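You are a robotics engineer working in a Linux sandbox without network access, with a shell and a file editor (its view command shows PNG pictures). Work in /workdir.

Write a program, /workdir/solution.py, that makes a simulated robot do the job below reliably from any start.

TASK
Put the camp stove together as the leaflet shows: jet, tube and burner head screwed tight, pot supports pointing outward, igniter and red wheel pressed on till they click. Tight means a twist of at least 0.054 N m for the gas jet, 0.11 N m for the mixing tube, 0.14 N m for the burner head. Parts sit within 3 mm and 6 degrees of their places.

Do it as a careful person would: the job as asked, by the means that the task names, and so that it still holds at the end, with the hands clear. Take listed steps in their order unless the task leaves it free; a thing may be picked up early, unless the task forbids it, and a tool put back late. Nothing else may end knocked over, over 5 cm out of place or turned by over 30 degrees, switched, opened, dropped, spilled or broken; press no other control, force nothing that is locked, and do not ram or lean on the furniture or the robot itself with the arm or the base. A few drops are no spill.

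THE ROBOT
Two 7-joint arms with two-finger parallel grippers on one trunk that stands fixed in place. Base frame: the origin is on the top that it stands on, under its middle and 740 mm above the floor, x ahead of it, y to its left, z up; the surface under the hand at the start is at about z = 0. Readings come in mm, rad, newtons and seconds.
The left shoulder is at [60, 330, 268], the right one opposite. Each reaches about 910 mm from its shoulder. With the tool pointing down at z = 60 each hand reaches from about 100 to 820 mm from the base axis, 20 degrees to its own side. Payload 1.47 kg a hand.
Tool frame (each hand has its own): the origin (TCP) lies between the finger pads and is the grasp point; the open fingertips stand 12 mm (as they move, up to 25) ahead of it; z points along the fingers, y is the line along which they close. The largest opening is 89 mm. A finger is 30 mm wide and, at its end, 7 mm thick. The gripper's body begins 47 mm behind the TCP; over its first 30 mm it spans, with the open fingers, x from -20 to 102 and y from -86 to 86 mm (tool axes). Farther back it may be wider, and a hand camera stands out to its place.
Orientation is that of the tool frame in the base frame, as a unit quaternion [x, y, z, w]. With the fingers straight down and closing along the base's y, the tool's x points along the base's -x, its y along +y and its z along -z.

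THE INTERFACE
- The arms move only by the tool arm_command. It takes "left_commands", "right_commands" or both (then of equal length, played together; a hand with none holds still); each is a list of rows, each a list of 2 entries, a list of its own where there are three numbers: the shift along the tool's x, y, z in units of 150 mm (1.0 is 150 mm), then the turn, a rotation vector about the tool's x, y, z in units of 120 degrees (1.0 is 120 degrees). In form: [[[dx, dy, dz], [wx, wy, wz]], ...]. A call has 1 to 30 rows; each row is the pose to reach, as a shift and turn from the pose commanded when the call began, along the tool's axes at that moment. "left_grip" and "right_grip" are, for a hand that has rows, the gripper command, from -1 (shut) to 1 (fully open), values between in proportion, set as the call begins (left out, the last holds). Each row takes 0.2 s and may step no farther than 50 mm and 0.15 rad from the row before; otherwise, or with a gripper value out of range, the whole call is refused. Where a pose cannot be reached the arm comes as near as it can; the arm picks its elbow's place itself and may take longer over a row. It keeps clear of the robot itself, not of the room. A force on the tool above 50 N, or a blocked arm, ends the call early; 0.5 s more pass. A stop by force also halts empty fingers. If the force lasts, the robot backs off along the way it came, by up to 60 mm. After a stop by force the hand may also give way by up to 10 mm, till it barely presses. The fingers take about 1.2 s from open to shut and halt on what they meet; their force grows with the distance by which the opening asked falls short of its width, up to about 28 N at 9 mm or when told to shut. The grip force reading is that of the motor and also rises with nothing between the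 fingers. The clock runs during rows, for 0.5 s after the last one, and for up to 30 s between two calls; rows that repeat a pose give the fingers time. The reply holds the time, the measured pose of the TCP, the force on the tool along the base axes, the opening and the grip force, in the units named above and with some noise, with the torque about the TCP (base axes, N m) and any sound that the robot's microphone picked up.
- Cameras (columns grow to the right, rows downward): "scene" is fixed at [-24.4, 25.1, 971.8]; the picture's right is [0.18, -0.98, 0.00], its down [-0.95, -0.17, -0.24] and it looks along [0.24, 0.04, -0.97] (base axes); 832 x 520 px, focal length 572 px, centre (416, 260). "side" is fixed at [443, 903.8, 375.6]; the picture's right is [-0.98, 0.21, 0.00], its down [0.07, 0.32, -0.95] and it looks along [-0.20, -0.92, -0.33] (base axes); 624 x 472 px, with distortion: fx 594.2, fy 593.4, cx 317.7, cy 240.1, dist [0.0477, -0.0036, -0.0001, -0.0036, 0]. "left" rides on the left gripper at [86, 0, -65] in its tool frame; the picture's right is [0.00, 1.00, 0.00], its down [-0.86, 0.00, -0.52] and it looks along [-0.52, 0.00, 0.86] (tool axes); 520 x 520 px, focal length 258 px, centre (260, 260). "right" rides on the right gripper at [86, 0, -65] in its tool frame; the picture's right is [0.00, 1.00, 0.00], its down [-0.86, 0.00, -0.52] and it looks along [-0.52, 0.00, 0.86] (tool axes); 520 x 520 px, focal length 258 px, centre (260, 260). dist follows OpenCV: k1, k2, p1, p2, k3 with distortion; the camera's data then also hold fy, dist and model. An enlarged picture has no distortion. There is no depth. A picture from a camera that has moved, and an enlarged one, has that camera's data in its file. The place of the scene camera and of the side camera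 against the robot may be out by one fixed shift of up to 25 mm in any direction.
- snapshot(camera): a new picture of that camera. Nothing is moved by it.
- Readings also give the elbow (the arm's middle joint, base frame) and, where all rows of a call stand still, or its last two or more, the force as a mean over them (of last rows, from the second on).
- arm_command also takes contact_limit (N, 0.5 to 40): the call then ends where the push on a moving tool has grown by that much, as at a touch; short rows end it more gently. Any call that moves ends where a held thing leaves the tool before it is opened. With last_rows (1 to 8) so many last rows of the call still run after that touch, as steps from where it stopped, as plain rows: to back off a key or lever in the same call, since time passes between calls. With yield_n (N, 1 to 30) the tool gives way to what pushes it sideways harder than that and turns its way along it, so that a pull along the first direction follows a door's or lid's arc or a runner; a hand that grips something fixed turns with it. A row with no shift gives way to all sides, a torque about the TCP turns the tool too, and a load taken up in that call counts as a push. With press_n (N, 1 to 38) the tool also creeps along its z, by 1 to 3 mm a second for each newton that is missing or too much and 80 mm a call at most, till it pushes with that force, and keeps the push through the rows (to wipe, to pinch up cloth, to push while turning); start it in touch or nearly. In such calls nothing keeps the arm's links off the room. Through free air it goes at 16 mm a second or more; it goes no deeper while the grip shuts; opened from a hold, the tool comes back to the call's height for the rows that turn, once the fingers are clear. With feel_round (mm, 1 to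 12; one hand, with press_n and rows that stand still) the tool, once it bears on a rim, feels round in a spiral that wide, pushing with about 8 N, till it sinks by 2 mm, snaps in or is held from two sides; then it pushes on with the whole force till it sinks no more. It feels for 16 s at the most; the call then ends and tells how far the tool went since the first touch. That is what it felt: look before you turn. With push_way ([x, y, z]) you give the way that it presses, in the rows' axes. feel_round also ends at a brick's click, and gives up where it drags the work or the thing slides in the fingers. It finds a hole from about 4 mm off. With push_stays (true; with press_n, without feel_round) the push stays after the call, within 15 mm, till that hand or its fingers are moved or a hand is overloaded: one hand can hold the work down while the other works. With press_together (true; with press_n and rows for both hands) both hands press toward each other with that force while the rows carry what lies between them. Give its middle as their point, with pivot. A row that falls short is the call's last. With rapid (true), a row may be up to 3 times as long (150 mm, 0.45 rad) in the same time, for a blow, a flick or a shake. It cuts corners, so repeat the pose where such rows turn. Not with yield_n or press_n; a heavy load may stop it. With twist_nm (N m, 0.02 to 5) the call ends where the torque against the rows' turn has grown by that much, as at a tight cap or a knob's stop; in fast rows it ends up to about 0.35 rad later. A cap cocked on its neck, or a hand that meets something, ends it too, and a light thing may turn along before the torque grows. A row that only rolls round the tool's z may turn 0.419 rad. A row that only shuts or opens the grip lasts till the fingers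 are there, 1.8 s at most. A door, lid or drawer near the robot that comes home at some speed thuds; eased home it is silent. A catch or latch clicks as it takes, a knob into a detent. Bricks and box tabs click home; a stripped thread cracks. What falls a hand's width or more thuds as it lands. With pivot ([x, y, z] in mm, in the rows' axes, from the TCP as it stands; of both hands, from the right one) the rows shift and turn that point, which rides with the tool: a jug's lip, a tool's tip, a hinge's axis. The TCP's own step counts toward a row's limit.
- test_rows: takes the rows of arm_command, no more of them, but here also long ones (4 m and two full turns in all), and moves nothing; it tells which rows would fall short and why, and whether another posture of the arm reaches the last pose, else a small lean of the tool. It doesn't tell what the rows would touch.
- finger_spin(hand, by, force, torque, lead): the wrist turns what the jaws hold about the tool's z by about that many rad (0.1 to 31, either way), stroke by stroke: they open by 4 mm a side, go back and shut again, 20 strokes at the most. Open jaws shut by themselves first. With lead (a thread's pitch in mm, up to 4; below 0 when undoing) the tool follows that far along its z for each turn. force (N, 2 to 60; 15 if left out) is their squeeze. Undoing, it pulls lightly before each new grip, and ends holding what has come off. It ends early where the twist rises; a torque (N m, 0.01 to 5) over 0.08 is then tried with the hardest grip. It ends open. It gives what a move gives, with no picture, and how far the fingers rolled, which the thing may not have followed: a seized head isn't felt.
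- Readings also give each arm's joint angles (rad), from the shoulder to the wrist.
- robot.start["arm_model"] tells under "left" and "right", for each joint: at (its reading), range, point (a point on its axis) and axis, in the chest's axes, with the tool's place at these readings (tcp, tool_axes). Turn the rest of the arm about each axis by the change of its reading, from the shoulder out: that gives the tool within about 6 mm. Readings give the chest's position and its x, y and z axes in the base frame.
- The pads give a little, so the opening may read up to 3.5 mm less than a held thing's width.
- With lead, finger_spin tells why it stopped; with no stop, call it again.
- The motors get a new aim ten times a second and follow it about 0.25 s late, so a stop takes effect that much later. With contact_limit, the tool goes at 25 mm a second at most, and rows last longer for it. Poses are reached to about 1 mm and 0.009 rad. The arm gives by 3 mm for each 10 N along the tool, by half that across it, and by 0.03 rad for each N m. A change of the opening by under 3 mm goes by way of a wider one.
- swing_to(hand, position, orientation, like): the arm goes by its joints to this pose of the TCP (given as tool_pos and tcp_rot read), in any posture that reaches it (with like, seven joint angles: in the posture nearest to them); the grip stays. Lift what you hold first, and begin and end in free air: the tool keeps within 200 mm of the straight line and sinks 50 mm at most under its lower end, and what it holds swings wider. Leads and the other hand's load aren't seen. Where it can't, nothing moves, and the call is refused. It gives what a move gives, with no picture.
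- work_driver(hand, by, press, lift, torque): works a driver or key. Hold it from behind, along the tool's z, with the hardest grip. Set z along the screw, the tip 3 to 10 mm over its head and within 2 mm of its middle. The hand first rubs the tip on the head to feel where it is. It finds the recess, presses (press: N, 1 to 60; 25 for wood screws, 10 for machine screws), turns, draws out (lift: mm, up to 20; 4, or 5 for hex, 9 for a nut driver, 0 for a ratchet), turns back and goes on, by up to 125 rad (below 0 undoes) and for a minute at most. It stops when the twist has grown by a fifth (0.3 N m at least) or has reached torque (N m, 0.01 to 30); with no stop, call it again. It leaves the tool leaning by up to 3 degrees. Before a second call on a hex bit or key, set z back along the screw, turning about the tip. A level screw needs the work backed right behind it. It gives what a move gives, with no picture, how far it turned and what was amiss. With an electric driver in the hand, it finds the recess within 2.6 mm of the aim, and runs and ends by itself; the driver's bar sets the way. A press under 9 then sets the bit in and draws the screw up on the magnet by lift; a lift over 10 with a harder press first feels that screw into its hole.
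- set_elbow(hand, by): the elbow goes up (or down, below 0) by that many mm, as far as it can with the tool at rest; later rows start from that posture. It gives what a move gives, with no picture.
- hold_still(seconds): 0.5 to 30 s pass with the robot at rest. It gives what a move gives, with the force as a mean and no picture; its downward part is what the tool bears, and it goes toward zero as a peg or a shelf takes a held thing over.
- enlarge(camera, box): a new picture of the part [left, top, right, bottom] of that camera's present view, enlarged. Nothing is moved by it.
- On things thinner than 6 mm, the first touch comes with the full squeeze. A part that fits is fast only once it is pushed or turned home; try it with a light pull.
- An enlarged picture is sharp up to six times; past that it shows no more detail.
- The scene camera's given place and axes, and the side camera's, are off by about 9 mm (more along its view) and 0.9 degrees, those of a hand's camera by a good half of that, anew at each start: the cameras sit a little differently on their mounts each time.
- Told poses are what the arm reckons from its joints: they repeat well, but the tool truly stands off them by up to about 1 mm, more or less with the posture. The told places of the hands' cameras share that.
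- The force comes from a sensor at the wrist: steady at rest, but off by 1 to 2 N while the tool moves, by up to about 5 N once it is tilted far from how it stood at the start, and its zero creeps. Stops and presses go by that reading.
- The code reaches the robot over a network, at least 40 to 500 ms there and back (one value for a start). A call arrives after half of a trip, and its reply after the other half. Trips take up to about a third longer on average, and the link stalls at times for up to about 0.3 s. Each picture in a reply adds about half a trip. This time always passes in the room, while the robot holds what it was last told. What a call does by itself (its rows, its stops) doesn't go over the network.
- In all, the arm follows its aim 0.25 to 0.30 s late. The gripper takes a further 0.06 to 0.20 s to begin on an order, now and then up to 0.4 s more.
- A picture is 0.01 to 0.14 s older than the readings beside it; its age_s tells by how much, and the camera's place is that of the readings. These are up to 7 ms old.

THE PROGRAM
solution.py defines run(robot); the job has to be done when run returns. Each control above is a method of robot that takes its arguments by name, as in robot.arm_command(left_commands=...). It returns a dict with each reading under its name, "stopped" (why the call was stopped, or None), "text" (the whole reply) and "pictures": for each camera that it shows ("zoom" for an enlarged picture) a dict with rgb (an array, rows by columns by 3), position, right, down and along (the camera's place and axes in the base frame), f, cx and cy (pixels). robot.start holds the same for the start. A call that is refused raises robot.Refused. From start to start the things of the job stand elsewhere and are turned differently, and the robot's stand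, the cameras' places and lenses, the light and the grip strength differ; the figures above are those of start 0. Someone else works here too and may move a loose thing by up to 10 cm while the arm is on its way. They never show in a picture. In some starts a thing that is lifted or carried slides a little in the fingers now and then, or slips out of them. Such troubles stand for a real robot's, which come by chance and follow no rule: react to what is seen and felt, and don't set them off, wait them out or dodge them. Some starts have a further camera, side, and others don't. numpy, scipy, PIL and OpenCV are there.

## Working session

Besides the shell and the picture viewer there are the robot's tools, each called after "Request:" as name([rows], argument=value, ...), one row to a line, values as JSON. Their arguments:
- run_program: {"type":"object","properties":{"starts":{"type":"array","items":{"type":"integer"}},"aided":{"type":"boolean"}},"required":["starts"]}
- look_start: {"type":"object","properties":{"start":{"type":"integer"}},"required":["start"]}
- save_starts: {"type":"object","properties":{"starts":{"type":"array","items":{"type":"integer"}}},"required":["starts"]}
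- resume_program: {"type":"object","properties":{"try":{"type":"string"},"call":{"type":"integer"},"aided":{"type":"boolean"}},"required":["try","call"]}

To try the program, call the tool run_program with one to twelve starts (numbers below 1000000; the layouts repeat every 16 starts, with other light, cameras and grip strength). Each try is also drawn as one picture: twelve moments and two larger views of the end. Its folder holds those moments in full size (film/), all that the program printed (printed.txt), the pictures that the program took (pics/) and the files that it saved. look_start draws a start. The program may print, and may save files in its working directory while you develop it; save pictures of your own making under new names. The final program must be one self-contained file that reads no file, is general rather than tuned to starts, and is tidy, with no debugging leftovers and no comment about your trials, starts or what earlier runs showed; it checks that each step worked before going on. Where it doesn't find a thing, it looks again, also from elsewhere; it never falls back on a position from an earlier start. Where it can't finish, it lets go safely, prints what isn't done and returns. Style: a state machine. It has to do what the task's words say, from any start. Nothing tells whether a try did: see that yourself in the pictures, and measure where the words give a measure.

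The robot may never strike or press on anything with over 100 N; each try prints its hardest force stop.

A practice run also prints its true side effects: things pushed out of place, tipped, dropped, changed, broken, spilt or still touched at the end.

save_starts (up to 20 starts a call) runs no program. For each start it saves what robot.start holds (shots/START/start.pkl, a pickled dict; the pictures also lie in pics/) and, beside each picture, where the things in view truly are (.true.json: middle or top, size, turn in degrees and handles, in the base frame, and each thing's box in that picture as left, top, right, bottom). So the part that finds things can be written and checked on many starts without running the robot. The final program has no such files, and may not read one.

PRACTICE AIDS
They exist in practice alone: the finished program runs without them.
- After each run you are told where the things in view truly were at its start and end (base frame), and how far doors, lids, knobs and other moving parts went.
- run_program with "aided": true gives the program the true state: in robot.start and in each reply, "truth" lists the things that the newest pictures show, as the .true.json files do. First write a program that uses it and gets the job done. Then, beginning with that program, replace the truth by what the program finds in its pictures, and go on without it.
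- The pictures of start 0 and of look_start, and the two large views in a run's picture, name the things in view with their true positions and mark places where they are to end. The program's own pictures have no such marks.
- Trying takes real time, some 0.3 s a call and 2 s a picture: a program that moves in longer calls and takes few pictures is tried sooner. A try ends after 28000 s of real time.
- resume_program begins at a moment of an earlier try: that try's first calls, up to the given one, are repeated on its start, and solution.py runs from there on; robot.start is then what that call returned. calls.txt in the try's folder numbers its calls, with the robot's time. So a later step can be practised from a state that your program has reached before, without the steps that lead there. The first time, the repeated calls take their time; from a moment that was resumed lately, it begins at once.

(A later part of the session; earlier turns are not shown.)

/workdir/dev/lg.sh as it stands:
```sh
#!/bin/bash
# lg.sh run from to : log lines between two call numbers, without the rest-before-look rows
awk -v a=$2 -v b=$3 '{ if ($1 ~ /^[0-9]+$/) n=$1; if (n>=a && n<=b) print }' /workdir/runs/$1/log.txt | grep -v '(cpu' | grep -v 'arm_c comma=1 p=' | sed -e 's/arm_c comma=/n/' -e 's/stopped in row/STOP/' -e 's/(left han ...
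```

Request:
run_program(starts=[102,103,112,101,109,110,113,114], aided=true)

```text
start 102: the program ran to its end; ended at 695 s after 515 calls; force stops 0; side effects: none; picture: runs/024_start102/film.png
truly, at the start (base frame, mm): stove base middle [363.0, -268.0, 17.0], turned -52.0 degrees; air collar middle [367.0, -45.0, 9.0], turned -114.0 degrees; wind guard middle [99.0, -183.0, 7.0], turned -101.0 degrees; pot support middle [433.0, -550.0, 56.0], turned -46.0 degrees; pot support middle [467.0, -517.0, 56.0], turned -46.0 degrees; pot support middle [502.0, -483.0, 56.0], turned -46.0 degrees; pot support middle [536.0, -450.0, 56.0], turned -46.0 degrees; gas jet middle [231.0, -312.0, 8.0], turned -99.0 degrees; mixing tube middle [494.0, -194.0, 29.0], turned -94.0 degrees; burner head middle [251.0, -141.0, 16.0], turned 111.0 degrees; igniter middle [396.0, -434.0, 31.0], turned 138.0 degrees; valve wheel middle [597.0, -244.0, 9.0], turned -7.0 degrees; slotted rest middle [484.0, -499.0, 14.0], turned -46.0 degrees; leaflet middle [630.0, -34.0, 133.0], turned -47.0 degrees; peg block middle [515.0, -317.0, 11.0], turned -45.0 degrees
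truly, at the end (base frame, mm): stove base middle [364.0, -269.0, 17.0], turned -52.0 degrees; air collar middle [377.0, -259.0, 23.0], turned -75.0 degrees; wind guard middle [376.0, -260.0, 66.0], turned -168.0 degrees; pot support middle [443.0, -268.0, 58.0], turned -7.0 degrees; pot support middle [384.0, -193.0, 58.0], turned 83.0 degrees; pot support middle [369.0, -326.0, 58.0], turned -97.0 degrees; pot support middle [310.0, -251.0, 58.0], turned 173.0 degrees; gas jet middle [376.0, -259.0, 34.0], turned 53.0 degrees; mixing tube middle [376.0, -259.0, 43.0], turned 109.0 degrees; burner head middle [376.0, -259.0, 77.0], turned -117.0 degrees; igniter middle [413.0, -231.0, 46.0], turned 116.0 degrees; valve wheel middle [304.0, -316.0, 31.0], turned -154.0 degrees
[82] gas jet: 0.15 N m after 3.00 turns
[88] gas jet: 0.7 mm high, 0.5 mm aside, leaning by 0.0 degrees
[146] mixing tube: 0.26 N m after 3.05 turns
[153] mixing tube: -0.1 mm high, 0.1 mm aside, leaning by 0.1 degrees
[186] air collar: 0.3 mm high, 0.5 mm aside, leaning by 0.3 degrees
[218] wind guard: -0.2 mm high, 0.4 mm aside, leaning by 0.1 degrees
[268] burner head: 0.29 N m after 3.04 turns
[274] burner head: -0.5 mm high, 0.2 mm aside, leaning by 0.0 degrees
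[307] igniter: -0.6 mm high, 0.8 mm aside, leaning by 0.1 degrees
[340] pot support: -0.0 mm high, 1.4 mm aside, leaning by 4.0 degrees
[374] pot support: 0.0 mm high, 0.6 mm aside, leaning by 3.0 degrees
[406] pot support: 0.0 mm high, 1.5 mm aside, leaning by 4.0 degrees
[438] pot support: 0.0 mm high, 0.4 mm aside, leaning by 3.6 degrees
[473] valve wheel: 0.5 mm high, 0.4 mm aside, leaning by 0.4 degrees
[515] The stove is put together.
clock 695.2 calls 515

start 103: the program ran to its end; ended at 823 s after 587 calls; force stops 0; side effects: none; picture: runs/024_start103/film.png
truly, at the start (base frame, mm): stove base middle [275.0, 114.0, 17.0], turned 83.0 degrees; air collar middle [475.0, 196.0, 9.0], turned 77.0 degrees; wind guard middle [260.0, 413.0, 7.0], turned -158.0 degrees; pot support middle [210.0, -128.0, 56.0], turned -93.0 degrees; pot support middle [258.0, -131.0, 56.0], turned -93.0 degrees; pot support middle [306.0, -134.0, 56.0], turned -93.0 degrees; pot support middle [354.0, -136.0, 56.0], turned -93.0 degrees; gas jet middle [220.0, 229.0, 8.0], turned 0.0 degrees; mixing tube middle [263.0, 264.0, 29.0], turned -4.0 degrees; burner head middle [73.0, 71.0, 16.0], turned -99.0 degrees; igniter middle [358.0, -249.0, 31.0], turned 141.0 degrees; valve wheel middle [174.0, -13.0, 9.0], turned -23.0 degrees; leaflet middle [635.0, 172.0, 133.0], turned -96.0 degrees; slotted rest middle [282.0, -131.0, 14.0], turned -93.0 degrees; peg block middle [340.0, -38.0, 11.0], turned -90.0 degrees
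truly, at the end (base frame, mm): stove base middle [274.0, 112.0, 17.0], turned 80.0 degrees; air collar middle [259.0, 114.0, 23.0], turned 64.0 degrees; wind guard middle [259.0, 115.0, 66.0], turned 144.0 degrees; pot support middle [165.0, 30.0, 2.0], turned -123.0 degrees; pot support middle [297.0, 59.0, 58.0], turned -56.0 degrees; pot support middle [313.0, 152.0, 58.0], turned 34.0 degrees; pot support middle [204.0, 77.0, 58.0], turned -146.0 degrees; gas jet middle [259.0, 114.0, 34.0], turned -145.0 degrees; mixing tube middle [259.0, 114.0, 43.0], turned 136.0 degrees; burner head middle [259.0, 114.0, 77.0], turned -78.0 degrees; igniter middle [214.0, 123.0, 46.0], turned -155.0 degrees; valve wheel middle [174.0, -13.0, 9.0], turned -23.0 degrees
[83] gas jet: 0.12 N m after 3.00 turns
[89] gas jet: 0.6 mm high, 0.3 mm aside, leaning by 0.1 degrees
[148] mixing tube: 0.20 N m after 3.05 turns
[155] mixing tube: -0.1 mm high, 0.1 mm aside, leaning by 0.1 degrees
[175] grasp: the air collar has left the fingers
[211] air collar: 0.4 mm high, 0.6 mm aside, leaning by 0.6 degrees
[240] wind guard: -0.1 mm high, 0.1 mm aside, leaning by 0.1 degrees
[293] burner head: 0.28 N m after 3.05 turns
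[299] burner head: -0.4 mm high, 0.2 mm aside, leaning by 0.1 degrees
[333] igniter: -0.8 mm high, 0.3 mm aside, leaning by 0.0 degrees
[350] carry: the pot support has left the fingers
[386] pot support: -0.3 mm high, 0.9 mm aside, leaning by 3.7 degrees
[418] pot support: 0.1 mm high, 0.3 mm aside, leaning by 1.6 degrees
[451] pot support: -0.2 mm high, 1.3 mm aside, leaning by 3.6 degrees
[587] Not done: pot support, valve wheel
clock 823.1 calls 587

start 112: the program ran to its end; ended at 1197 s after 723 calls; force stops 0; side effects: none; picture: runs/024_start112/film.png
truly, at the start (base frame, mm): stove base middle [238.0, 104.0, 17.0], turned 110.0 degrees; air collar middle [398.0, 201.0, 9.0], turned 167.0 degrees; wind guard middle [486.0, 376.0, 7.0], turned 162.0 degrees; pot support middle [191.0, -145.0, 56.0], turned -85.0 degrees; pot support middle [238.0, -141.0, 56.0], turned -85.0 degrees; pot support middle [286.0, -137.0, 56.0], turned -85.0 degrees; pot support middle [334.0, -133.0, 56.0], turned -85.0 degrees; gas jet middle [187.0, 388.0, 8.0], turned 4.0 degrees; mixing tube middle [250.0, 377.0, 29.0], turned 30.0 degrees; burner head middle [429.0, 125.0, 16.0], turned 153.0 degrees; igniter middle [118.0, -155.0, 31.0], turned -125.0 degrees; valve wheel middle [253.0, 267.0, 9.0], turned -25.0 degrees; leaflet middle [603.0, 104.0, 133.0], turned -85.0 degrees; slotted rest middle [262.0, -138.0, 14.0], turned -85.0 degrees; peg block middle [340.0, -38.0, 11.0], turned -90.0 degrees
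truly, at the end (base frame, mm): stove base middle [239.0, 101.0, 17.0], turned 101.0 degrees; air collar middle [224.0, 97.0, 23.0], turned 133.0 degrees; wind guard middle [224.0, 98.0, 66.0], turned -176.0 degrees; pot support middle [187.0, 42.0, 58.0], turned -124.0 degrees; pot support middle [261.0, 153.0, 58.0], turned 56.0 degrees; pot support middle [169.0, 135.0, 58.0], turned 146.0 degrees; pot support middle [278.0, 62.0, 58.0], turned -34.0 degrees; gas jet middle [224.0, 98.0, 34.0], turned 77.0 degrees; mixing tube middle [224.0, 98.0, 43.0], turned 177.0 degrees; burner head middle [224.0, 98.0, 77.0], turned -44.0 degrees; igniter middle [179.0, 89.0, 46.0], turned -85.0 degrees; valve wheel middle [314.0, 116.0, 31.0], turned 107.0 degrees
[80] gas jet: 0.11 N m after 2.99 turns
[86] gas jet: 0.5 mm high, 0.3 mm aside, leaning by 0.1 degrees
[142] mixing tube: 0.19 N m after 2.99 turns
[148] mixing tube: 0.0 mm high, 0.2 mm aside, leaning by 0.1 degrees
[180] air collar: 0.2 mm high, 0.3 mm aside, leaning by 0.4 degrees
[210] wind guard: -0.1 mm high, 0.3 mm aside, leaning by 0.1 degrees
[226] carry: the burner head has left the fingers
[301] carry: the burner head has left the fingers
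[320] carry: the burner head has left the fingers
[375] carry: the burner head has left the fingers
[434] burner head: 0.29 N m after 3.09 turns
[441] burner head: -0.3 mm high, 0.2 mm aside, leaning by 0.2 degrees
[504] igniter: -0.2 mm high, 0.2 mm aside, leaning by 0.2 degrees
[539] pot support: 0.3 mm high, 0.6 mm aside, leaning by 3.8 degrees
[573] pot support: -0.2 mm high, 0.8 mm aside, leaning by 0.5 degrees
[605] pot support: -0.4 mm high, 1.8 mm aside, leaning by 2.5 degrees
[638] pot support: 0.1 mm high, 0.9 mm aside, leaning by 3.9 degrees
[681] valve wheel: 0.3 mm high, 0.2 mm aside, leaning by 0.3 degrees
[723] The stove is put together.
clock 1196.5 calls 723

start 101: the program ran to its end; ended at 925 s after 616 calls; force stops 0; side effects: none; picture: runs/024_start101/film.png
truly, at the start (base frame, mm): stove base middle [275.0, 138.0, 17.0], turned -91.0 degrees; air collar middle [415.0, 386.0, 9.0], turned -81.0 degrees; wind guard middle [240.0, 397.0, 7.0], turned 121.0 degrees; pot support middle [216.0, -139.0, 56.0], turned -83.0 degrees; pot support middle [264.0, -133.0, 56.0], turned -83.0 degrees; pot support middle [312.0, -127.0, 56.0], turned -83.0 degrees; pot support middle [359.0, -121.0, 56.0], turned -83.0 degrees; gas jet middle [325.0, -38.0, 8.0], turned 74.0 degrees; mixing tube middle [469.0, 447.0, 29.0], turned 151.0 degrees; burner head middle [425.0, 89.0, 16.0], turned 153.0 degrees; igniter middle [235.0, 281.0, 31.0], turned 47.0 degrees; valve wheel middle [421.0, 28.0, 9.0], turned 13.0 degrees; slotted rest middle [288.0, -129.0, 14.0], turned -83.0 degrees; peg block middle [340.0, 12.0, 11.0], turned -90.0 degrees; leaflet middle [631.0, 255.0, 133.0], turned -84.0 degrees
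truly, at the end (base frame, mm): stove base middle [275.0, 138.0, 17.0], turned -93.0 degrees; air collar middle [291.0, 137.0, 23.0], turned -50.0 degrees; wind guard middle [291.0, 137.0, 66.0], turned 51.0 degrees; pot support middle [241.0, 93.0, 58.0], turned -139.0 degrees; pot support middle [335.0, 87.0, 58.0], turned -48.0 degrees; pot support middle [339.0, 180.0, 58.0], turned 41.0 degrees; pot support middle [246.0, 187.0, 58.0], turned 132.0 degrees; gas jet middle [290.0, 137.0, 34.0], turned -153.0 degrees; mixing tube middle [290.0, 137.0, 43.0], turned -133.0 degrees; burner head middle [290.0, 137.0, 77.0], turned -62.0 degrees; igniter middle [336.0, 134.0, 46.0], turned 73.0 degrees; valve wheel middle [199.0, 142.0, 31.0], turned -154.0 degrees
[85] gas jet: 0.21 N m after 3.00 turns
[92] gas jet: 0.5 mm high, 0.3 mm aside, leaning by 0.0 degrees
[198] mixing tube: 0.19 N m after 2.98 turns
[204] mixing tube: -0.1 mm high, 0.1 mm aside, leaning by 0.0 degrees
[234] air collar: 0.5 mm high, 0.7 mm aside, leaning by 0.3 degrees
[271] wind guard: -0.1 mm high, 0.4 mm aside, leaning by 0.0 degrees
[324] burner head: 0.26 N m after 3.06 turns
[331] burner head: -0.3 mm high, 0.1 mm aside, leaning by 0.1 degrees
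[404] igniter: 0.5 mm high, 0.3 mm aside, leaning by 0.1 degrees
[437] pot support: -0.3 mm high, 1.3 mm aside, leaning by 2.5 degrees
[472] pot support: -0.0 mm high, 1.3 mm aside, leaning by 3.5 degrees
[505] pot support: 0.1 mm high, 0.4 mm aside, leaning by 0.3 degrees
[538] pot support: -0.2 mm high, 0.3 mm aside, leaning by 2.8 degrees
[574] valve wheel: 0.0 mm high, 0.1 mm aside, leaning by 0.2 degrees
[616] The stove is put together.
clock 924.4 calls 616

start 109: the program ran to its end; ended at 819 s after 514 calls; force stops 0; side effects: none; picture: runs/024_start109/film.png
truly, at the start (base frame, mm): stove base middle [427.0, -194.0, 17.0], turned -43.0 degrees; air collar middle [79.0, -211.0, 9.0], turned 11.0 degrees; wind guard middle [183.0, -331.0, 7.0], turned 63.0 degrees; pot support middle [485.0, -567.0, 56.0], turned -8.0 degrees; pot support middle [492.0, -520.0, 56.0], turned -8.0 degrees; pot support middle [499.0, -472.0, 56.0], turned -8.0 degrees; pot support middle [506.0, -425.0, 56.0], turned -8.0 degrees; gas jet middle [347.0, -337.0, 8.0], turned -46.0 degrees; mixing tube middle [323.0, 3.0, 29.0], turned 157.0 degrees; burner head middle [252.0, -106.0, 16.0], turned 176.0 degrees; igniter middle [586.0, -403.0, 31.0], turned 59.0 degrees; valve wheel middle [727.0, -383.0, 9.0], turned 59.0 degrees; slotted rest middle [495.0, -496.0, 14.0], turned -8.0 degrees; leaflet middle [609.0, -14.0, 133.0], turned -56.0 degrees; peg block middle [515.0, -317.0, 11.0], turned -45.0 degrees
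truly, at the end (base frame, mm): stove base middle [427.0, -194.0, 17.0], turned -43.0 degrees; air collar middle [438.0, -184.0, 23.0], turned -108.0 degrees; wind guard middle [438.0, -183.0, 66.0], turned 75.0 degrees; pot support middle [504.0, -181.0, 58.0], turned 2.0 degrees; pot support middle [436.0, -116.0, 58.0], turned 92.0 degrees; pot support middle [440.0, -250.0, 58.0], turned -88.0 degrees; pot support middle [373.0, -185.0, 58.0], turned -178.0 degrees; gas jet middle [438.0, -183.0, 34.0], turned -132.0 degrees; mixing tube middle [438.0, -183.0, 43.0], turned -51.0 degrees; burner head middle [438.0, -183.0, 77.0], turned -61.0 degrees; igniter middle [469.0, -149.0, 46.0], turned 91.0 degrees; valve wheel middle [375.0, -250.0, 31.0], turned -178.0 degrees
[80] gas jet: 0.10 N m after 3.00 turns
[87] gas jet: 0.7 mm high, 0.4 mm aside, leaning by 0.4 degrees
[140] mixing tube: 0.19 N m after 3.00 turns
[147] mixing tube: -0.2 mm high, 0.2 mm aside, leaning by 0.1 degrees
[180] air collar: 0.2 mm high, 0.4 mm aside, leaning by 0.5 degrees
[212] wind guard: -0.1 mm high, 0.3 mm aside, leaning by 0.0 degrees
[259] burner head: 0.24 N m after 3.04 turns
[266] burner head: -0.3 mm high, 0.2 mm aside, leaning by 0.1 degrees
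[300] igniter: -0.8 mm high, 1.0 mm aside, leaning by 0.1 degrees
[333] pot support: -0.0 mm high, 1.0 mm aside, leaning by 3.2 degrees
[368] pot support: 0.1 mm high, 0.8 mm aside, leaning by 3.5 degrees
[402] pot support: -0.0 mm high, 1.2 mm aside, leaning by 4.1 degrees
[435] pot support: -0.1 mm high, 1.0 mm aside, leaning by 0.5 degrees
[472] valve wheel: 0.2 mm high, 0.2 mm aside, leaning by 0.2 degrees
[514] The stove is put together.
clock 818.6 calls 514

start 110: the program ran to its end; ended at 901 s after 548 calls; force stops 0; side effects: none; picture: runs/024_start110/film.png
truly, at the start (base frame, mm): stove base middle [355.0, 265.0, 17.0], turned 178.0 degrees; air collar middle [437.0, 87.0, 9.0], turned -120.0 degrees; wind guard middle [49.0, 159.0, 7.0], turned 107.0 degrees; pot support middle [130.0, -177.0, 56.0], turned -99.0 degrees; pot support middle [177.0, -184.0, 56.0], turned -99.0 degrees; pot support middle [225.0, -191.0, 56.0], turned -99.0 degrees; pot support middle [272.0, -198.0, 56.0], turned -99.0 degrees; gas jet middle [357.0, -93.0, 8.0], turned 14.0 degrees; mixing tube middle [263.0, -87.0, 29.0], turned 115.0 degrees; burner head middle [342.0, 4.0, 16.0], turned -173.0 degrees; igniter middle [447.0, -180.0, 31.0], turned -51.0 degrees; valve wheel middle [175.0, -340.0, 9.0], turned -70.0 degrees; leaflet middle [625.0, -101.0, 133.0], turned -97.0 degrees; peg block middle [340.0, -188.0, 11.0], turned -90.0 degrees; slotted rest middle [201.0, -186.0, 14.0], turned -99.0 degrees
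truly, at the end (base frame, mm): stove base middle [355.0, 264.0, 17.0], turned 178.0 degrees; air collar middle [355.0, 250.0, 23.0], turned -92.0 degrees; wind guard middle [354.0, 249.0, 66.0], turned 144.0 degrees; pot support middle [307.0, 205.0, 58.0], turned -137.0 degrees; pot support middle [398.0, 202.0, 58.0], turned -48.0 degrees; pot support middle [402.0, 293.0, 58.0], turned 43.0 degrees; pot support middle [309.0, 298.0, 58.0], turned 132.0 degrees; gas jet middle [354.0, 249.0, 34.0], turned -152.0 degrees; mixing tube middle [354.0, 249.0, 43.0], turned -142.0 degrees; burner head middle [354.0, 249.0, 77.0], turned -43.0 degrees; igniter middle [353.0, 203.0, 46.0], turned 82.0 degrees; valve wheel middle [358.0, 341.0, 31.0], turned -157.0 degrees
[76] gas jet: 0.11 N m after 3.00 turns
[83] gas jet: 0.6 mm high, 0.3 mm aside, leaning by 0.1 degrees
[142] mixing tube: 0.19 N m after 3.04 turns
[149] mixing tube: 0.2 mm high, 0.0 mm aside, leaning by 0.1 degrees
[179] air collar: 0.2 mm high, 0.3 mm aside, leaning by 0.6 degrees
[210] wind guard: 0.0 mm high, 0.3 mm aside, leaning by 0.0 degrees
[259] burner head: 0.25 N m after 3.06 turns
[265] burner head: -0.2 mm high, 0.1 mm aside, leaning by 0.2 degrees
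[299] igniter: -0.2 mm high, 0.2 mm aside, leaning by 0.1 degrees
[334] pot support: -0.3 mm high, 0.7 mm aside, leaning by 0.3 degrees
[368] pot support: -0.2 mm high, 0.5 mm aside, leaning by 0.1 degrees
[402] pot support: -0.4 mm high, 0.9 mm aside, leaning by 0.2 degrees
[436] pot support: 0.0 mm high, 0.4 mm aside, leaning by 3.0 degrees
[506] valve wheel: 0.0 mm high, 0.2 mm aside, leaning by 0.1 degrees
[548] The stove is put together.
clock 901.2 calls 548

start 113: the program ran to its end; ended at 858 s after 532 calls; force stops 0; side effects: none; picture: runs/024_start113/film.png
truly, at the start (base frame, mm): stove base middle [214.0, 46.0, 17.0], turned 58.0 degrees; air collar middle [164.0, 346.0, 9.0], turned 165.0 degrees; wind guard middle [388.0, 345.0, 7.0], turned -116.0 degrees; pot support middle [225.0, -242.0, 56.0], turned -90.0 degrees; pot support middle [273.0, -242.0, 56.0], turned -90.0 degrees; pot support middle [321.0, -242.0, 56.0], turned -90.0 degrees; pot support middle [369.0, -243.0, 56.0], turned -90.0 degrees; gas jet middle [357.0, -153.0, 8.0], turned -10.0 degrees; mixing tube middle [404.0, 236.0, 29.0], turned 153.0 degrees; burner head middle [387.0, 137.0, 16.0], turned -47.0 degrees; igniter middle [388.0, 33.0, 31.0], turned 169.0 degrees; valve wheel middle [91.0, -179.0, 9.0], turned -173.0 degrees; leaflet middle [572.0, -41.0, 133.0], turned -79.0 degrees; slotted rest middle [297.0, -241.0, 14.0], turned -90.0 degrees; peg block middle [290.0, -138.0, 11.0], turned -90.0 degrees
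truly, at the end (base frame, mm): stove base middle [214.0, 46.0, 17.0], turned 58.0 degrees; air collar middle [201.0, 55.0, 23.0], turned -151.0 degrees; wind guard middle [201.0, 55.0, 66.0], turned 117.0 degrees; pot support middle [216.0, -10.0, 58.0], turned -77.0 degrees; pot support middle [138.0, 40.0, 58.0], turned -167.0 degrees; pot support middle [186.0, 118.0, 58.0], turned 103.0 degrees; pot support middle [264.0, 69.0, 58.0], turned 13.0 degrees; gas jet middle [201.0, 54.0, 34.0], turned 149.0 degrees; mixing tube middle [201.0, 54.0, 43.0], turned -59.0 degrees; burner head middle [201.0, 54.0, 77.0], turned 55.0 degrees; igniter middle [162.0, 78.0, 46.0], turned 33.0 degrees; valve wheel middle [279.0, 6.0, 31.0], turned 95.0 degrees
[88] gas jet: 0.10 N m after 3.00 turns
[95] gas jet: 0.4 mm high, 0.3 mm aside, leaning by 0.1 degrees
[145] mixing tube: 0.19 N m after 2.97 turns
[151] mixing tube: -0.1 mm high, 0.1 mm aside, leaning by 0.0 degrees
[191] air collar: 0.2 mm high, 0.3 mm aside, leaning by 0.3 degrees
[222] wind guard: -0.1 mm high, 0.5 mm aside, leaning by 0.1 degrees
[273] burner head: 0.28 N m after 3.05 turns
[280] burner head: -0.4 mm high, 0.1 mm aside, leaning by 0.1 degrees
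[315] igniter: 0.1 mm high, 0.3 mm aside, leaning by 0.4 degrees
[351] pot support: 0.1 mm high, 0.4 mm aside, leaning by 2.6 degrees
[383] pot support: -0.1 mm high, 0.4 mm aside, leaning by 0.3 degrees
[420] pot support: -0.1 mm high, 1.1 mm aside, leaning by 0.4 degrees
[452] pot support: -0.2 mm high, 0.1 mm aside, leaning by 1.5 degrees
[490] valve wheel: 0.4 mm high, 0.4 mm aside, leaning by 0.2 degrees
[532] The stove is put together.
clock 858.4 calls 532

start 114: the program ran to its end; ended at 79 s after 42 calls; force stops 0; side effects: none; picture: runs/024_start114/film.png
truly, at the start (base frame, mm): stove base middle [153.0, 100.0, 17.0], turned -7.0 degrees; air collar middle [410.0, 40.0, 9.0], turned 121.0 degrees; wind guard middle [394.0, 287.0, 7.0], turned 37.0 degrees; pot support middle [167.0, -166.0, 56.0], turned -92.0 degrees; pot support middle [215.0, -168.0, 56.0], turned -92.0 degrees; pot support middle [263.0, -170.0, 56.0], turned -92.0 degrees; pot support middle [311.0, -172.0, 56.0], turned -92.0 degrees; gas jet middle [76.0, -76.0, 8.0], turned 19.0 degrees; mixing tube middle [355.0, 184.0, 29.0], turned -28.0 degrees; burner head middle [148.0, 251.0, 16.0], turned -178.0 degrees; igniter middle [299.0, -263.0, 31.0], turned 27.0 degrees; valve wheel middle [327.0, 74.0, 9.0], turned 139.0 degrees; peg block middle [290.0, -88.0, 11.0], turned -90.0 degrees; leaflet middle [570.0, 56.0, 133.0], turned -93.0 degrees; slotted rest middle [239.0, -168.0, 14.0], turned -92.0 degrees
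truly, at the end (base frame, mm): stove base middle [153.0, 100.0, 17.0], turned -7.0 degrees; air collar middle [410.0, 40.0, 9.0], turned 121.0 degrees; wind guard middle [394.0, 287.0, 7.0], turned 37.0 degrees; pot support middle [167.0, -166.0, 56.0], turned -92.0 degrees; pot support middle [215.0, -168.0, 56.0], turned -92.0 degrees; pot support middle [263.0, -170.0, 56.0], turned -92.0 degrees; pot support middle [311.0, -172.0, 56.0], turned -92.0 degrees; gas jet middle [76.0, -76.0, 8.0], turned 19.0 degrees; mixing tube middle [355.0, 184.0, 29.0], turned -28.0 degrees; burner head middle [148.0, 251.0, 16.0], turned -178.0 degrees; igniter middle [299.0, -263.0, 31.0], turned 27.0 degrees; valve wheel middle [327.0, 74.0, 9.0], turned 139.0 degrees
[35] aim: no grip on the gas jet is within reach
[36] approach: no grip on the gas jet is within reach
[37] approach: no grip on the gas jet is within reach
[38] approach: no grip on the gas jet is within reach
[39] approach: no grip on the gas jet is within reach
[42] Not done: gas jet, mixing tube, air collar, wind guard, burner head, igniter, pot support, pot support, pot support, pot support, valve wheel
clock 79.0 calls 42
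```

```bash
cd /workdir; bash dev/lg.sh 024_start114 28 36 200; echo; bash dev/lg.sh 024_start112 218 400 200 | grep -v "^== \(NEXT\|APPROACH\|AIM\|RECOVER\)" | cut -c1-165 | grep -v "n2 p=" | head -150
```

```text
 [29] fit stove base q=0.90 p=[162.3 113.7 3.9] yaw=-96.9 tilt=0.8 moved=[16.1 -6.2 26. ] ERR=[7.2 -1.5 5.1]
 [29] fit stove base q=0.90 p=[162.3 113.7 3.9] yaw=-96.9 tilt=0.8 moved=[2.6 -1.6 7.4] ERR=[7.2 -1.5 5.1]
== NEXT effort=1
== APPROACH effort=2
 pick gas jet left cost=35.7 p=[74.6 -81.6 28.1] r=412 roll=-1 lean=0
 31 t=65 r swing p=[294.3 -279.8 480. ] yaw=102 tilt=0.2 F=[0.2 0.4 -0.2] Tz=0.000 w=88.9 j7=-90 j3=1 
 32 t=68 l swing p=[74. -82.1 200.2] yaw=-89 tilt=0.3 F=[0.3 -0.1 0.2] Tz=0.000 w=88.9 j7=-1 j3=3 
 33 t=68 l n1 grip=1.0 p=[74.6 -81.7 200.6] yaw=-89 tilt=0.1 F=[0.4 0. 0. ] Tz=0.000 w=88.9 j7=-1 j3=3 
 [35] seen: gas jet [75.1 -75.7] ERR=[-0.9 0.3 -0. ] | missing: []
== AIM gas jet effort=3
PRINT aim: no grip on the gas jet is within reach
== RECOVER gas jet effort=14
== NEXT gas jet effort=15
== APPROACH gas jet effort=16
PRINT approach: no grip on the gas jet is within reach
== RECOVER gas jet effort=27

 220 t=401 l n3 conta=8 p=[429. 124.2 37.9] yaw=-60 tilt=0.3 F=[-0.1 0. 0.2] Tz=0.000 w=54.0 j7=-30 j3=1 
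 221 t=402 l n1 grip=-1.0 p=[428.9 124.7 38. ] yaw=-60 tilt=0.2 F=[-0.2 0. 0.5] Tz=0.000 w=39.1 j7=-31 j3=1 
 222 t=404 l n5 p=[428.9 124.3 68.6] yaw=-60 tilt=0.2 F=[-0.3 -0.1 -0.4] Tz=0.000 w=39.1 j7=-31 j3=1 
 [224] fit burner head q=0.76 p=[429.2 124. 29.9] yaw=-0.1 tilt=0.3 moved=[0.2 -0.3 -0.7] ERR=[0.1 0. -0.6]
== CARRY burner head effort=5
 225 t=408 l n3 p=[429.3 124.7 193.4] yaw=-60 tilt=0.3 F=[-0.1 0.3 0.3] Tz=-0.010 w=17.9 j7=-31 j3=2 ['heard: thud']
 226 t=409 l swing p=[429.3 124.6 193.2] yaw=-60 tilt=0.2 F=[-0.1 -0.1 0.2] Tz=0.010 w=0.0 j7=-31 j3=2 stopped the held thing left the tool; the commanded pose is no
PRINT carry: the burner head has left the fingers
 227 t=410 l n1 grip=-0.82 p=[429.3 124.6 193.1] yaw=-60 tilt=0.2 F=[-0.2 -0.2 0.3] Tz=0.000 w=8.0 j7=-31 j3=2 
 229 t=413 l n1 grip=1.0 p=[429.4 124.5 200.5] yaw=-60 tilt=0.2 F=[-0.1 -0.3 0.3] Tz=0.000 w=88.5 j7=-31 j3=2 
 [231] seen: peg block [341.3 -39. ] ERR=[1.3 -1. -0.5]; burner head [354.4 81.5] ERR=[1. -0.4 -0.5] | missing: []
 pick burner head left cost=44.6 p=[356.9 77.5 29.8] r=390 roll=-14 lean=35
 232 t=418 l swing p=[374.3 52.9 200.4] yaw=-54 tilt=35.0 F=[0. 0.2 0.6] Tz=0.020 w=88.5 j7=-8 j3=2 
 233 t=419 l n1 grip=1.0 p=[374.3 53.1 200.1] yaw=-54 tilt=35.2 F=[0.1 0.1 0.5] Tz=0.020 w=88.5 j7=-8 j3=2 
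 [235] seen: stove base [223.7 98. ] ERR=[-1. 0.3 1.3]; burner head [353.6 82.3] ERR=[0.3 0.5 -0.5] | missing: []
 pick burner head left cost=43.6 p=[356.8 78.9 29.8] r=389 roll=-6 lean=35
 237 t=425 l n3 grip=0.21 p=[377.2 57.8 71.9] yaw=-46 tilt=35.3 F=[0.1 0.2 0.7] Tz=0.020 w=53.6 j7=-3 j3=2 
 pick burner head left cost=43.7 p=[357.1 78.7 29.8] r=389 roll=-0 lean=35
== GRASP burner head effort=10
 241 t=431 l n4 conta=8 p=[357. 78.6 30. ] yaw=-41 tilt=34.9 F=[0.3 -0.3 0.7] Tz=0.000 w=53.6 j7=-0 j3=-1 
 242 t=433 l n1 grip=-1.0 p=[357.1 78.8 30. ] yaw=-40 tilt=35.0 F=[0.1 0. 0.7] Tz=0.020 w=39.5 j7=-0 j3=-1 
 243 t=435 l n6 p=[356.8 78.6 59.7] yaw=-41 tilt=35.0 F=[0.3 0.1 -0.1] Tz=0.030 w=39.5 j7=-0 j3=-1 
 [245] fit burner head q=0.67 p=[352.4 82.2 60.2] yaw=149.9 tilt=178.8 moved=[-0.6 0.4 -0.5] ERR=[-0.4 -0.1 -0.3]
== CARRY burner head effort=11
 246 t=444 l n5 p=[356.6 79.1 245.6] yaw=-41 tilt=34.9 F=[-0.2 0. 0. ] Tz=-0.010 w=39.5 j7=-0 j3=0 
 247 t=448 l swing p=[519.7 490.9 245.5] yaw=-80 tilt=70.1 F=[-0.2 -0.6 -0.5] Tz=0.040 w=39.5 j7=-134 j3=-0 
 248 t=450 l n5 p=[520.5 490.6 61.4] yaw=-80 tilt=70.0 F=[-0.3 -0.3 0.1] Tz=0.070 w=39.5 j7=-148 j3=1 
 [250] fit burner head q=0.72 p=[520. 489.5 55.9] yaw=-113.7 tilt=73.8 moved=[-0.5 -0.2 0.1] ERR=[0.6 -0.2 0.2]
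== LOWER burner head effort=12
 252 t=455 l n7 conta=5 p=[519.9 490.6 29. ] yaw=-79 tilt=70.0 F=[-0.4 -0.1 -0.6] Tz=0.060 w=39.5 j7=-150 j3=1 
 254 t=458 l n4 conta=4 p=[520.5 490.9 23.4] yaw=-79 tilt=69.9 F=[-0.3 -0.6 0.6] Tz=0.040 w=39.5 j7=-150 j3=1 STOP 4 touch
 255 t=460 l n1 grip=0.08 p=[520.4 490.9 23.3] yaw=-79 tilt=69.8 F=[-0.3 -0.6 0.4] Tz=0.050 w=47.5 j7=-150 j3=1 
 256 t=461 l n4 p=[510.9 538.1 40.9] yaw=-79 tilt=69.8 F=[-0.4 -0.6 0.1] Tz=0.070 w=47.5 j7=-148 j3=-0 
 pick burner head left cost=5.1 p=[524.1 466.7 36.3] r=484 roll=-96 lean=10
 257 t=463 l n5 p=[510.5 537.7 240.3] yaw=-79 tilt=69.7 F=[-0.2 -0.5 -0.2] Tz=0.030 w=47.5 j7=-134 j3=2 
 258 t=466 l swing p=[525.2 457.6 240.3] yaw=-80 tilt=9.9 F=[0.1 -0.2 0.1] Tz=0.000 w=47.5 j7=-86 j3=3 
 259 t=467 l n1 grip=1.0 p=[525.4 457.7 199.8] yaw=-80 tilt=9.9 F=[0.1 -0.3 0.2] Tz=0.000 w=88.5 j7=-85 j3=3 
 [261] seen: burner head [520.5 492.6] ERR=[0.6 0.5 -0.1] | missing: []
 pick burner head left cost=3.4 p=[523.5 472.4 34.3] r=485 roll=-99 lean=0
 263 t=472 l n3 grip=0.21 p=[523.7 472.5 87.3] yaw=-82 tilt=0.1 F=[-0.1 -0.3 0.1] Tz=0.010 w=53.6 j7=-99 j3=1 
 pick burner head left cost=3.2 p=[523.7 472.2 34.3] r=485 roll=-97 lean=0
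== GRASP burner head effort=16
 267 t=478 l n4 conta=8 p=[523.5 472.8 34.6] yaw=-80 tilt=0.1 F=[0.2 -0.1 0.2] Tz=0.000 w=53.6 j7=-98 j3=-2 
 270 t=482 l n1 grip=-1.0 p=[523.6 472.4 34.7] yaw=-80 tilt=0.1 F=[-0.1 -0.1 0.5] Tz=0.000 w=39.1 j7=-98 j3=-2 
 271 t=485 l n6 p=[523.7 472.3 64.4] yaw=-80 tilt=0.1 F=[0. 0. -0.4] Tz=-0.010 w=39.1 j7=-98 j3=-2 
 [273] fit burner head q=0.95 p=[520.1 491.9 42.3] yaw=-23.3 tilt=69.1 moved=[-0. -0.4 -0.3] ERR=[-0.4 0.6 -0.2]
== CARRY burner head effort=17
 274 t=494 l n5 p=[522.8 472.9 250.5] yaw=-80 tilt=0.1 F=[0.1 -0.2 -0.4] Tz=0.000 w=39.1 j7=-97 j3=-2 
 275 t=496 l swing p=[518.1 503.4 249.7] yaw=-80 tilt=69.2 F=[-0.1 -0.3 -0.7] Tz=0.020 w=39.1 j7=-133 j3=1 
 276 t=498 l n5 p=[517.4 502.7 64. ] yaw=-80 tilt=69.3 F=[-0.1 -0.4 -0.3] Tz=0.030 w=39.1 j7=-147 j3=2 
 [278] fit burner head q=0.94 p=[519.5 489.9 38. ] yaw=-51.6 tilt=0.1 moved=[-0.1 0.3 0.3] ERR=[-0.5 -0.1 -0.5]
== LOWER burner head effort=18
 280 t=503 l n7 conta=5 p=[518.1 502.9 32.4] yaw=-80 tilt=69.3 F=[0. -0.1 -0.5] Tz=0.000 w=39.1 j7=-149 j3=2 
 282 t=506 l n4 conta=4 p=[518.1 503. 26. ] yaw=-80 tilt=69.3 F=[-0.2 -0.2 0.3] Tz=0.030 w=39.1 j7=-149 j3=2 STOP 4 touch
 283 t=508 l n1 grip=0.08 p=[518. 503.3 26. ] yaw=-80 tilt=69.3 F=[-0.2 -0.4 -0.1] Tz=0.030 w=47.9 j7=-149 j3=2 
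 284 t=510 l n4 p=[509. 551.4 44.6] yaw=-80 tilt=69.2 F=[0.1 -0.3 0. ] Tz=0.000 w=47.9 j7=-147 j3=1 
 pick burner head left cost=15.3 p=[520. 490. 38.5] r=487 roll=-79 lean=0
 285 t=513 l n5 p=[509. 549.9 240.7] yaw=-80 tilt=69.1 F=[-0.1 -0.4 -0.1] Tz=0.010 w=47.9 j7=-133 j3=3 
 286 t=515 l swing p=[520. 490.2 240.2] yaw=-60 tilt=0.3 F=[0.2 -0.4 0.1] Tz=0.000 w=47.9 j7=-79 j3=0 
 287 t=517 l n1 grip=1.0 p=[519.8 489.9 200.1] yaw=-60 tilt=0.3 F=[0. 0. 0.1] Tz=0.010 w=88.9 j7=-79 j3=0 
 [289] seen: burner head [520.3 490.6] ERR=[0.3 0.6 -0.5] | missing: []
 pick burner head left cost=13.9 p=[520.3 490.6 38.5] r=487 roll=-79 lean=0
 290 t=521 l n3 grip=0.21 p=[519.9 490.5 76.6] yaw=-60 tilt=0.3 F=[-0.4 -0.1 0.2] Tz=0.010 w=53.6 j7=-79 j3=0 
 pick burner head left cost=13.9 p=[520.3 489.9 38.5] r=487 roll=-79 lean=0
== GRASP burner head effort=22
 294 t=527 l n3 conta=8 p=[520.5 489.6 38.1] yaw=-60 tilt=0.1 F=[0.1 -0.2 0.3] Tz=0.010 w=53.6 j7=-79 j3=0 
 295 t=529 l n1 grip=-1.0 p=[520.5 489.6 38.4] yaw=-60 tilt=0.1 F=[-0.1 -0.1 0.3] Tz=0.000 w=39.5 j7=-79 j3=0 
 296 t=531 l n5 p=[520.1 489.3 68.6] yaw=-60 tilt=0.1 F=[0.1 0.1 -0.5] Tz=0.000 w=39.5 j7=-79 j3=0 
 [298] fit burner head q=0.78 p=[519.5 489.9 29.7] yaw=30.0 tilt=0.2 moved=[-0.3 0.2 -0.5] ERR=[-0.5 -0.1 -0.8]
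== CARRY burner head effort=23
 299 t=535 l n3 p=[520.2 490.2 194. ] yaw=-60 tilt=0.1 F=[0.3 -0.2 -0.4] Tz=0.000 w=39.5 j7=-79 j3=0 
 300 t=536 l swing p=[485.6 478.1 194.1] yaw=-60 tilt=0.1 F=[0.1 -0.1 0.1] Tz=0.000 w=38.4 j7=-79 j3=-0 
 301 t=537 l swing p=[485.5 478.2 193.8] yaw=-60 tilt=0.1 F=[0. -0.1 0.2] Tz=0.000 w=0.0 j7=-79 j3=-0 stopped the held thing left the tool; the commanded pose is now
PRINT carry: the burner head has left the fingers
 302 t=538 l n1 grip=-0.82 p=[485.6 478.3 193.7] yaw=-60 tilt=0.1 F=[0.1 0. 0.1] Tz=0.000 w=8.0 j7=-79 j3=-0 
 304 t=542 l n1 grip=1.0 p=[485.4 477.8 200. ] yaw=-60 tilt=0.1 F=[0.1 -0.2 0. ] Tz=0.000 w=88.9 j7=-79 j3=-0 
 [306] seen: burner head [484.3 478.8] ERR=[-0.7 0.8 -0.5] | missing: []
 pick burner head left cost=13.9 p=[484.3 478.8 38.5] r=450 roll=-79 lean=0
 307 t=546 l n1 grip=1.0 p=[484. 478.8 200.3] yaw=-60 tilt=0.1 F=[0.2 -0.1 0.1] Tz=0.000 w=88.9 j7=-79 j3=-0 
 [309] seen: burner head [484.7 478.4] ERR=[-0.3 0.4 -0.5] | missing: []
 pick burner head left cost=13.9 p=[484.7 478.4 38.5] r=450 roll=-79 lean=0
 310 t=551 l n3 grip=0.21 p=[485.2 478. 78.1] yaw=-60 tilt=0.1 F=[0. -0.2 0.6] Tz=0.000 w=54.0 j7=-79 j3=-0 
 pick burner head left cost=13.9 p=[484.8 478.2 38.5] r=450 roll=-79 lean=0
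== GRASP burner head effort=28
 314 t=557 l n3 conta=8 p=[484.5 478.1 39.1] yaw=-60 tilt=0.1 F=[0.3 0. 0.1] Tz=0.010 w=54.0 j7=-79 j3=-0 
 315 t=559 l n1 grip=-1.0 p=[484.6 478.2 39.4] yaw=-60 tilt=0.1 F=[0. -0.1 0.5] Tz=0.010 w=39.1 j7=-79 j3=-0 
 316 t=561 l n5 p=[484.7 478.1 68.8] yaw=-60 tilt=0.1 F=[-0.2 -0.3 -0.4] Tz=-0.010 w=39.1 j7=-79 j3=-0 
 [318] fit burner head q=0.76 p=[484.5 478.3 29.5] yaw=30.0 tilt=0.2 moved=[-0.2 0.3 0.1] ERR=[-0.5 0.3 0. ]
== CARRY burner head effort=29
 319 t=565 l n3 p=[484.2 478.1 194.6] yaw=-60 tilt=0.1 F=[0.1 -0.3 -0.4] Tz=0.000 w=39.1 j7=-79 j3=-1 
 320 t=568 l swing p=[399.8 208.6 208.5] yaw=21 tilt=0.5 F=[-0.4 -0.6 0.1] Tz=-0.010 w=0.0 j7=41 j3=-0 stopped the held thing left the tool; the commanded pose is no
PRINT carry: the burner head has left the fingers
 321 t=570 l n1 grip=-0.82 p=[400.6 209.9 208.5] yaw=21 tilt=0.5 F=[-0.2 0. 0.2] Tz=0.000 w=8.0 j7=41 j3=-0 
 323 t=573 l n1 grip=1.0 p=[400.6 209.9 208.4] yaw=21 tilt=0.5 F=[-0.2 -0.2 0.2] Tz=0.000 w=88.9 j7=41 j3=-0 
 [325] seen: valve wheel [251.9 265.7] ERR=[-1.1 -1.3 -0.2] | missing: ['burner head']
== SEARCH burner head effort=32
 326 t=579 l swing p=[294.7 381.2 480.1] yaw=-78 tilt=0.2 F=[0.2 0. -0.1] Tz=0.000 w=88.9 j7=-90 j3=-0 
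 [327] seen: burner head [372.5 431.5] ERR=[-1.5 -0.5 -3.5] | missing: []
 pick burner head left cost=14.3 p=[372.5 431.5 38.5] r=329 roll=-93 lean=0
 328 t=583 l swing p=[372.4 431.7 200.1] yaw=-75 tilt=0.2 F=[0.1 -0.2 0.3] Tz=0.010 w=88.9 j7=-93 j3=-1 
 329 t=584 l n1 grip=1.0 p=[372.3 431.6 200.1] yaw=-75 tilt=0.1 F=[0.2 -0.2 0.2] Tz=0.010 w=88.9 j7=-93 j3=-1 
 [331] seen: burner head [375.9 447.1] ERR=[0.8 1.3 0.4] | missing: []
 pick burner head left cost=3.5 p=[374. 422.6 33.1] r=327 roll=-111 lean=20
 332 t=589 l n4 p=[372.6 404.9 200. ] yaw=-95 tilt=20.3 F=[0.2 0. 0.5] Tz=0.020 w=88.9 j7=-89 j3=12 
 333 t=590 l n3 grip=0.21 p=[372.8 405.5 80.5] yaw=-95 tilt=20.1 F=[0.3 -0.1 -0.3] Tz=0.020 w=54.0 j7=-74 j3=16 
 pick burner head left cost=4.9 p=[364.5 442. 30.1] r=324 roll=111 lean=35
 pick burner head left cost=4.9 p=[364.5 442. 30.1] r=324 roll=111 lean=35
 336 t=595 l n3 p=[373. 405. 180.1] yaw=-95 tilt=20.0 F=[0.3 0.4 0.3] Tz=0.010 w=54.0 j7=-88 j3=13 
 337 t=599 l swing p=[345.8 462.5 179.9] yaw=132 tilt=35.1 F=[0. -0.4 -0.1] Tz=0.020 w=54.0 j7=62 j3=1 
 338 t=601 l n3 grip=0.21 p=[345.7 462.9 70.1] yaw=132 tilt=35.1 F=[-0.1 -0.2 0.1] Tz=0.010 w=54.0 j7=44 j3=0 
 pick burner head left cost=2.9 p=[365. 442.2 30.1] r=325 roll=111 lean=35
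== GRASP burner head effort=37
 342 t=606 l n4 conta=8 p=[364.7 441.6 29.7] yaw=131 tilt=34.9 F=[0. -0.3 -0.1] Tz=0.020 w=54.0 j7=35 j3=3 
 345 t=610 l n1 grip=-1.0 p=[364.2 441.7 30.2] yaw=131 tilt=34.9 F=[-0.2 -0.3 0.4] Tz=0.020 w=39.5 j7=36 j3=3 
 346 t=612 l n5 p=[363.9 441.3 59.9] yaw=131 tilt=35.0 F=[0. -0.1 -0.6] Tz=0.000 w=39.5 j7=43 j3=3 
 [348] fit burner head q=0.94 p=[383.1 420.4 42.5] yaw=-172.6 tilt=66.7 moved=[0.5 0.3 -0.4] ERR=[0.6 0.1 -0.3]
== CARRY burner head effort=38
 349 t=616 l n3 p=[363.8 441.3 184.8] yaw=131 tilt=35.0 F=[0.1 0.1 -0.6] Tz=-0.030 w=39.5 j7=66 j3=1 
 350 t=619 l swing p=[366. 458.2 185. ] yaw=30 tilt=31.9 F=[-0.1 0. -0.4] Tz=0.010 w=39.5 j7=17 j3=0 
 351 t=621 l n3 p=[365.3 457.2 70.8] yaw=30 tilt=31.7 F=[0.2 -0.2 0. ] Tz=0.020 w=39.5 j7=103 j3=-61 
 [353] fit burner head q=0.91 p=[369.7 459.8 38. ] yaw=60.1 tilt=0.1 moved=[0.1 0.3 -0. ] ERR=[-0.3 -1.2 -0.5]
== LOWER burner head effort=39
 355 t=626 l n7 conta=5 p=[365.3 458. 38.6] yaw=30 tilt=31.7 F=[-0.2 0.2 -0.3] Tz=-0.010 w=39.5 j7=122 j3=-82 
 359 t=632 l n4 conta=4 p=[365.3 457.6 32. ] yaw=30 tilt=31.7 F=[0.1 -0.2 0.4] Tz=0.010 w=39.5 j7=123 j3=-88 STOP 4 touch
 360 t=634 l n1 grip=0.08 p=[365.3 457.5 31.9] yaw=30 tilt=31.7 F=[0. 0.3 0.4] Tz=-0.020 w=48.3 j7=123 j3=-88 
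 361 t=635 l n4 p=[342.8 444.7 73.4] yaw=30 tilt=31.7 F=[-0.1 0. 0.1] Tz=0.010 w=48.3 j7=98 j3=-51 
 pick burner head left cost=14.2 p=[370. 460. 38.5] r=336 roll=7 lean=0
 362 t=638 l n3 p=[343.2 444.4 200.8] yaw=30 tilt=31.8 F=[0. -0.2 0.2] Tz=0.020 w=48.3 j7=45 j3=-31 
 363 t=640 l n5 grip=1.0 p=[370.7 460. 200.3] yaw=30 tilt=0.2 F=[0.3 -0.2 -0.2] Tz=0.000 w=88.5 j7=30 j3=-45 
 [365] seen: burner head [370.2 460.2] ERR=[0.2 -0.8 -0.5] | missing: []
 pick burner head left cost=13.5 p=[370.2 460.2 38.5] r=336 roll=7 lean=0
 366 t=645 l n3 grip=0.21 p=[370.9 460.4 77.2] yaw=30 tilt=0.3 F=[0.1 -0.2 0.5] Tz=0.000 w=54.3 j7=27 j3=-62 
 pick burner head left cost=13.5 p=[370.3 460.4 38.5] r=337 roll=7 lean=0
== GRASP burner head effort=43
 370 t=651 l n3 conta=8 p=[370.3 460.2 38.6] yaw=30 tilt=0.2 F=[0.2 -0.4 0.1] Tz=0.000 w=54.3 j7=15 j3=-73 
 371 t=653 l n1 grip=-1.0 p=[370.5 460.1 38.8] yaw=30 tilt=0.1 F=[0. 0. 0.6] Tz=0.000 w=39.9 j7=15 j3=-73 
 372 t=655 l n5 p=[370.5 460.5 68.2] yaw=30 tilt=0.1 F=[0.2 -0.3 -0.6] Tz=0.000 w=39.9 j7=25 j3=-63 
 [374] fit burner head q=0.76 p=[370.5 460.5 29.3] yaw=30.0 tilt=0.1 moved=[0.1 -0.1 -0.1] ERR=[-0.5 -0.6 -0.2]
== CARRY burner head effort=44
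 375 t=659 l n3 p=[371.1 459.9 194.4] yaw=30 tilt=0.1 F=[0.1 0. 0. ] Tz=0.000 w=0.0 j7=31 j3=-46 STOP 3 the held thing left the tool; the commanded pose is now the 
PRINT carry: the burner head has left the fingers
 376 t=661 l n1 grip=-0.82 p=[371. 459.9 194.3] yaw=30 tilt=0.2 F=[0.2 0.2 0. ] Tz=0.000 w=8.0 j7=31 j3=-46 
 378 t=664 l n1 grip=1.0 p=[371.1 460.3 200.2] yaw=30 tilt=0.2 F=[0.1 -0.1 0. ] Tz=0.010 w=88.9 j7=31 j3=-46 
 [380] seen: burner head [372. 457.9] ERR=[-0. -0.1 -0.5] | missing: []
 pick burner head left cost=13.6 p=[372. 457.9 38.5] r=337 roll=8 lean=0
 381 t=668 l n1 grip=1.0 p=[371.5 458. 199.9] yaw=30 tilt=0.2 F=[0.3 0.1 0.1] Tz=0.000 w=88.9 j7=31 j3=-45 
 [383] seen: burner head [371.6 457.7] ERR=[-0.4 -0.3 -0.5] | missing: []
 pick burner head left cost=13.6 p=[371.6 457.7 38.5] r=337 roll=8 lean=0
 384 t=673 l n3 grip=0.21 p=[371.4 457.8 76.7] yaw=30 tilt=0.2 F=[0.2 0.1 -0.6] Tz=0.010 w=54.0 j7=27 j3=-62 
 pick burner head left cost=13.6 p=[372.1 457.5 38.5] r=337 roll=8 lean=0
```

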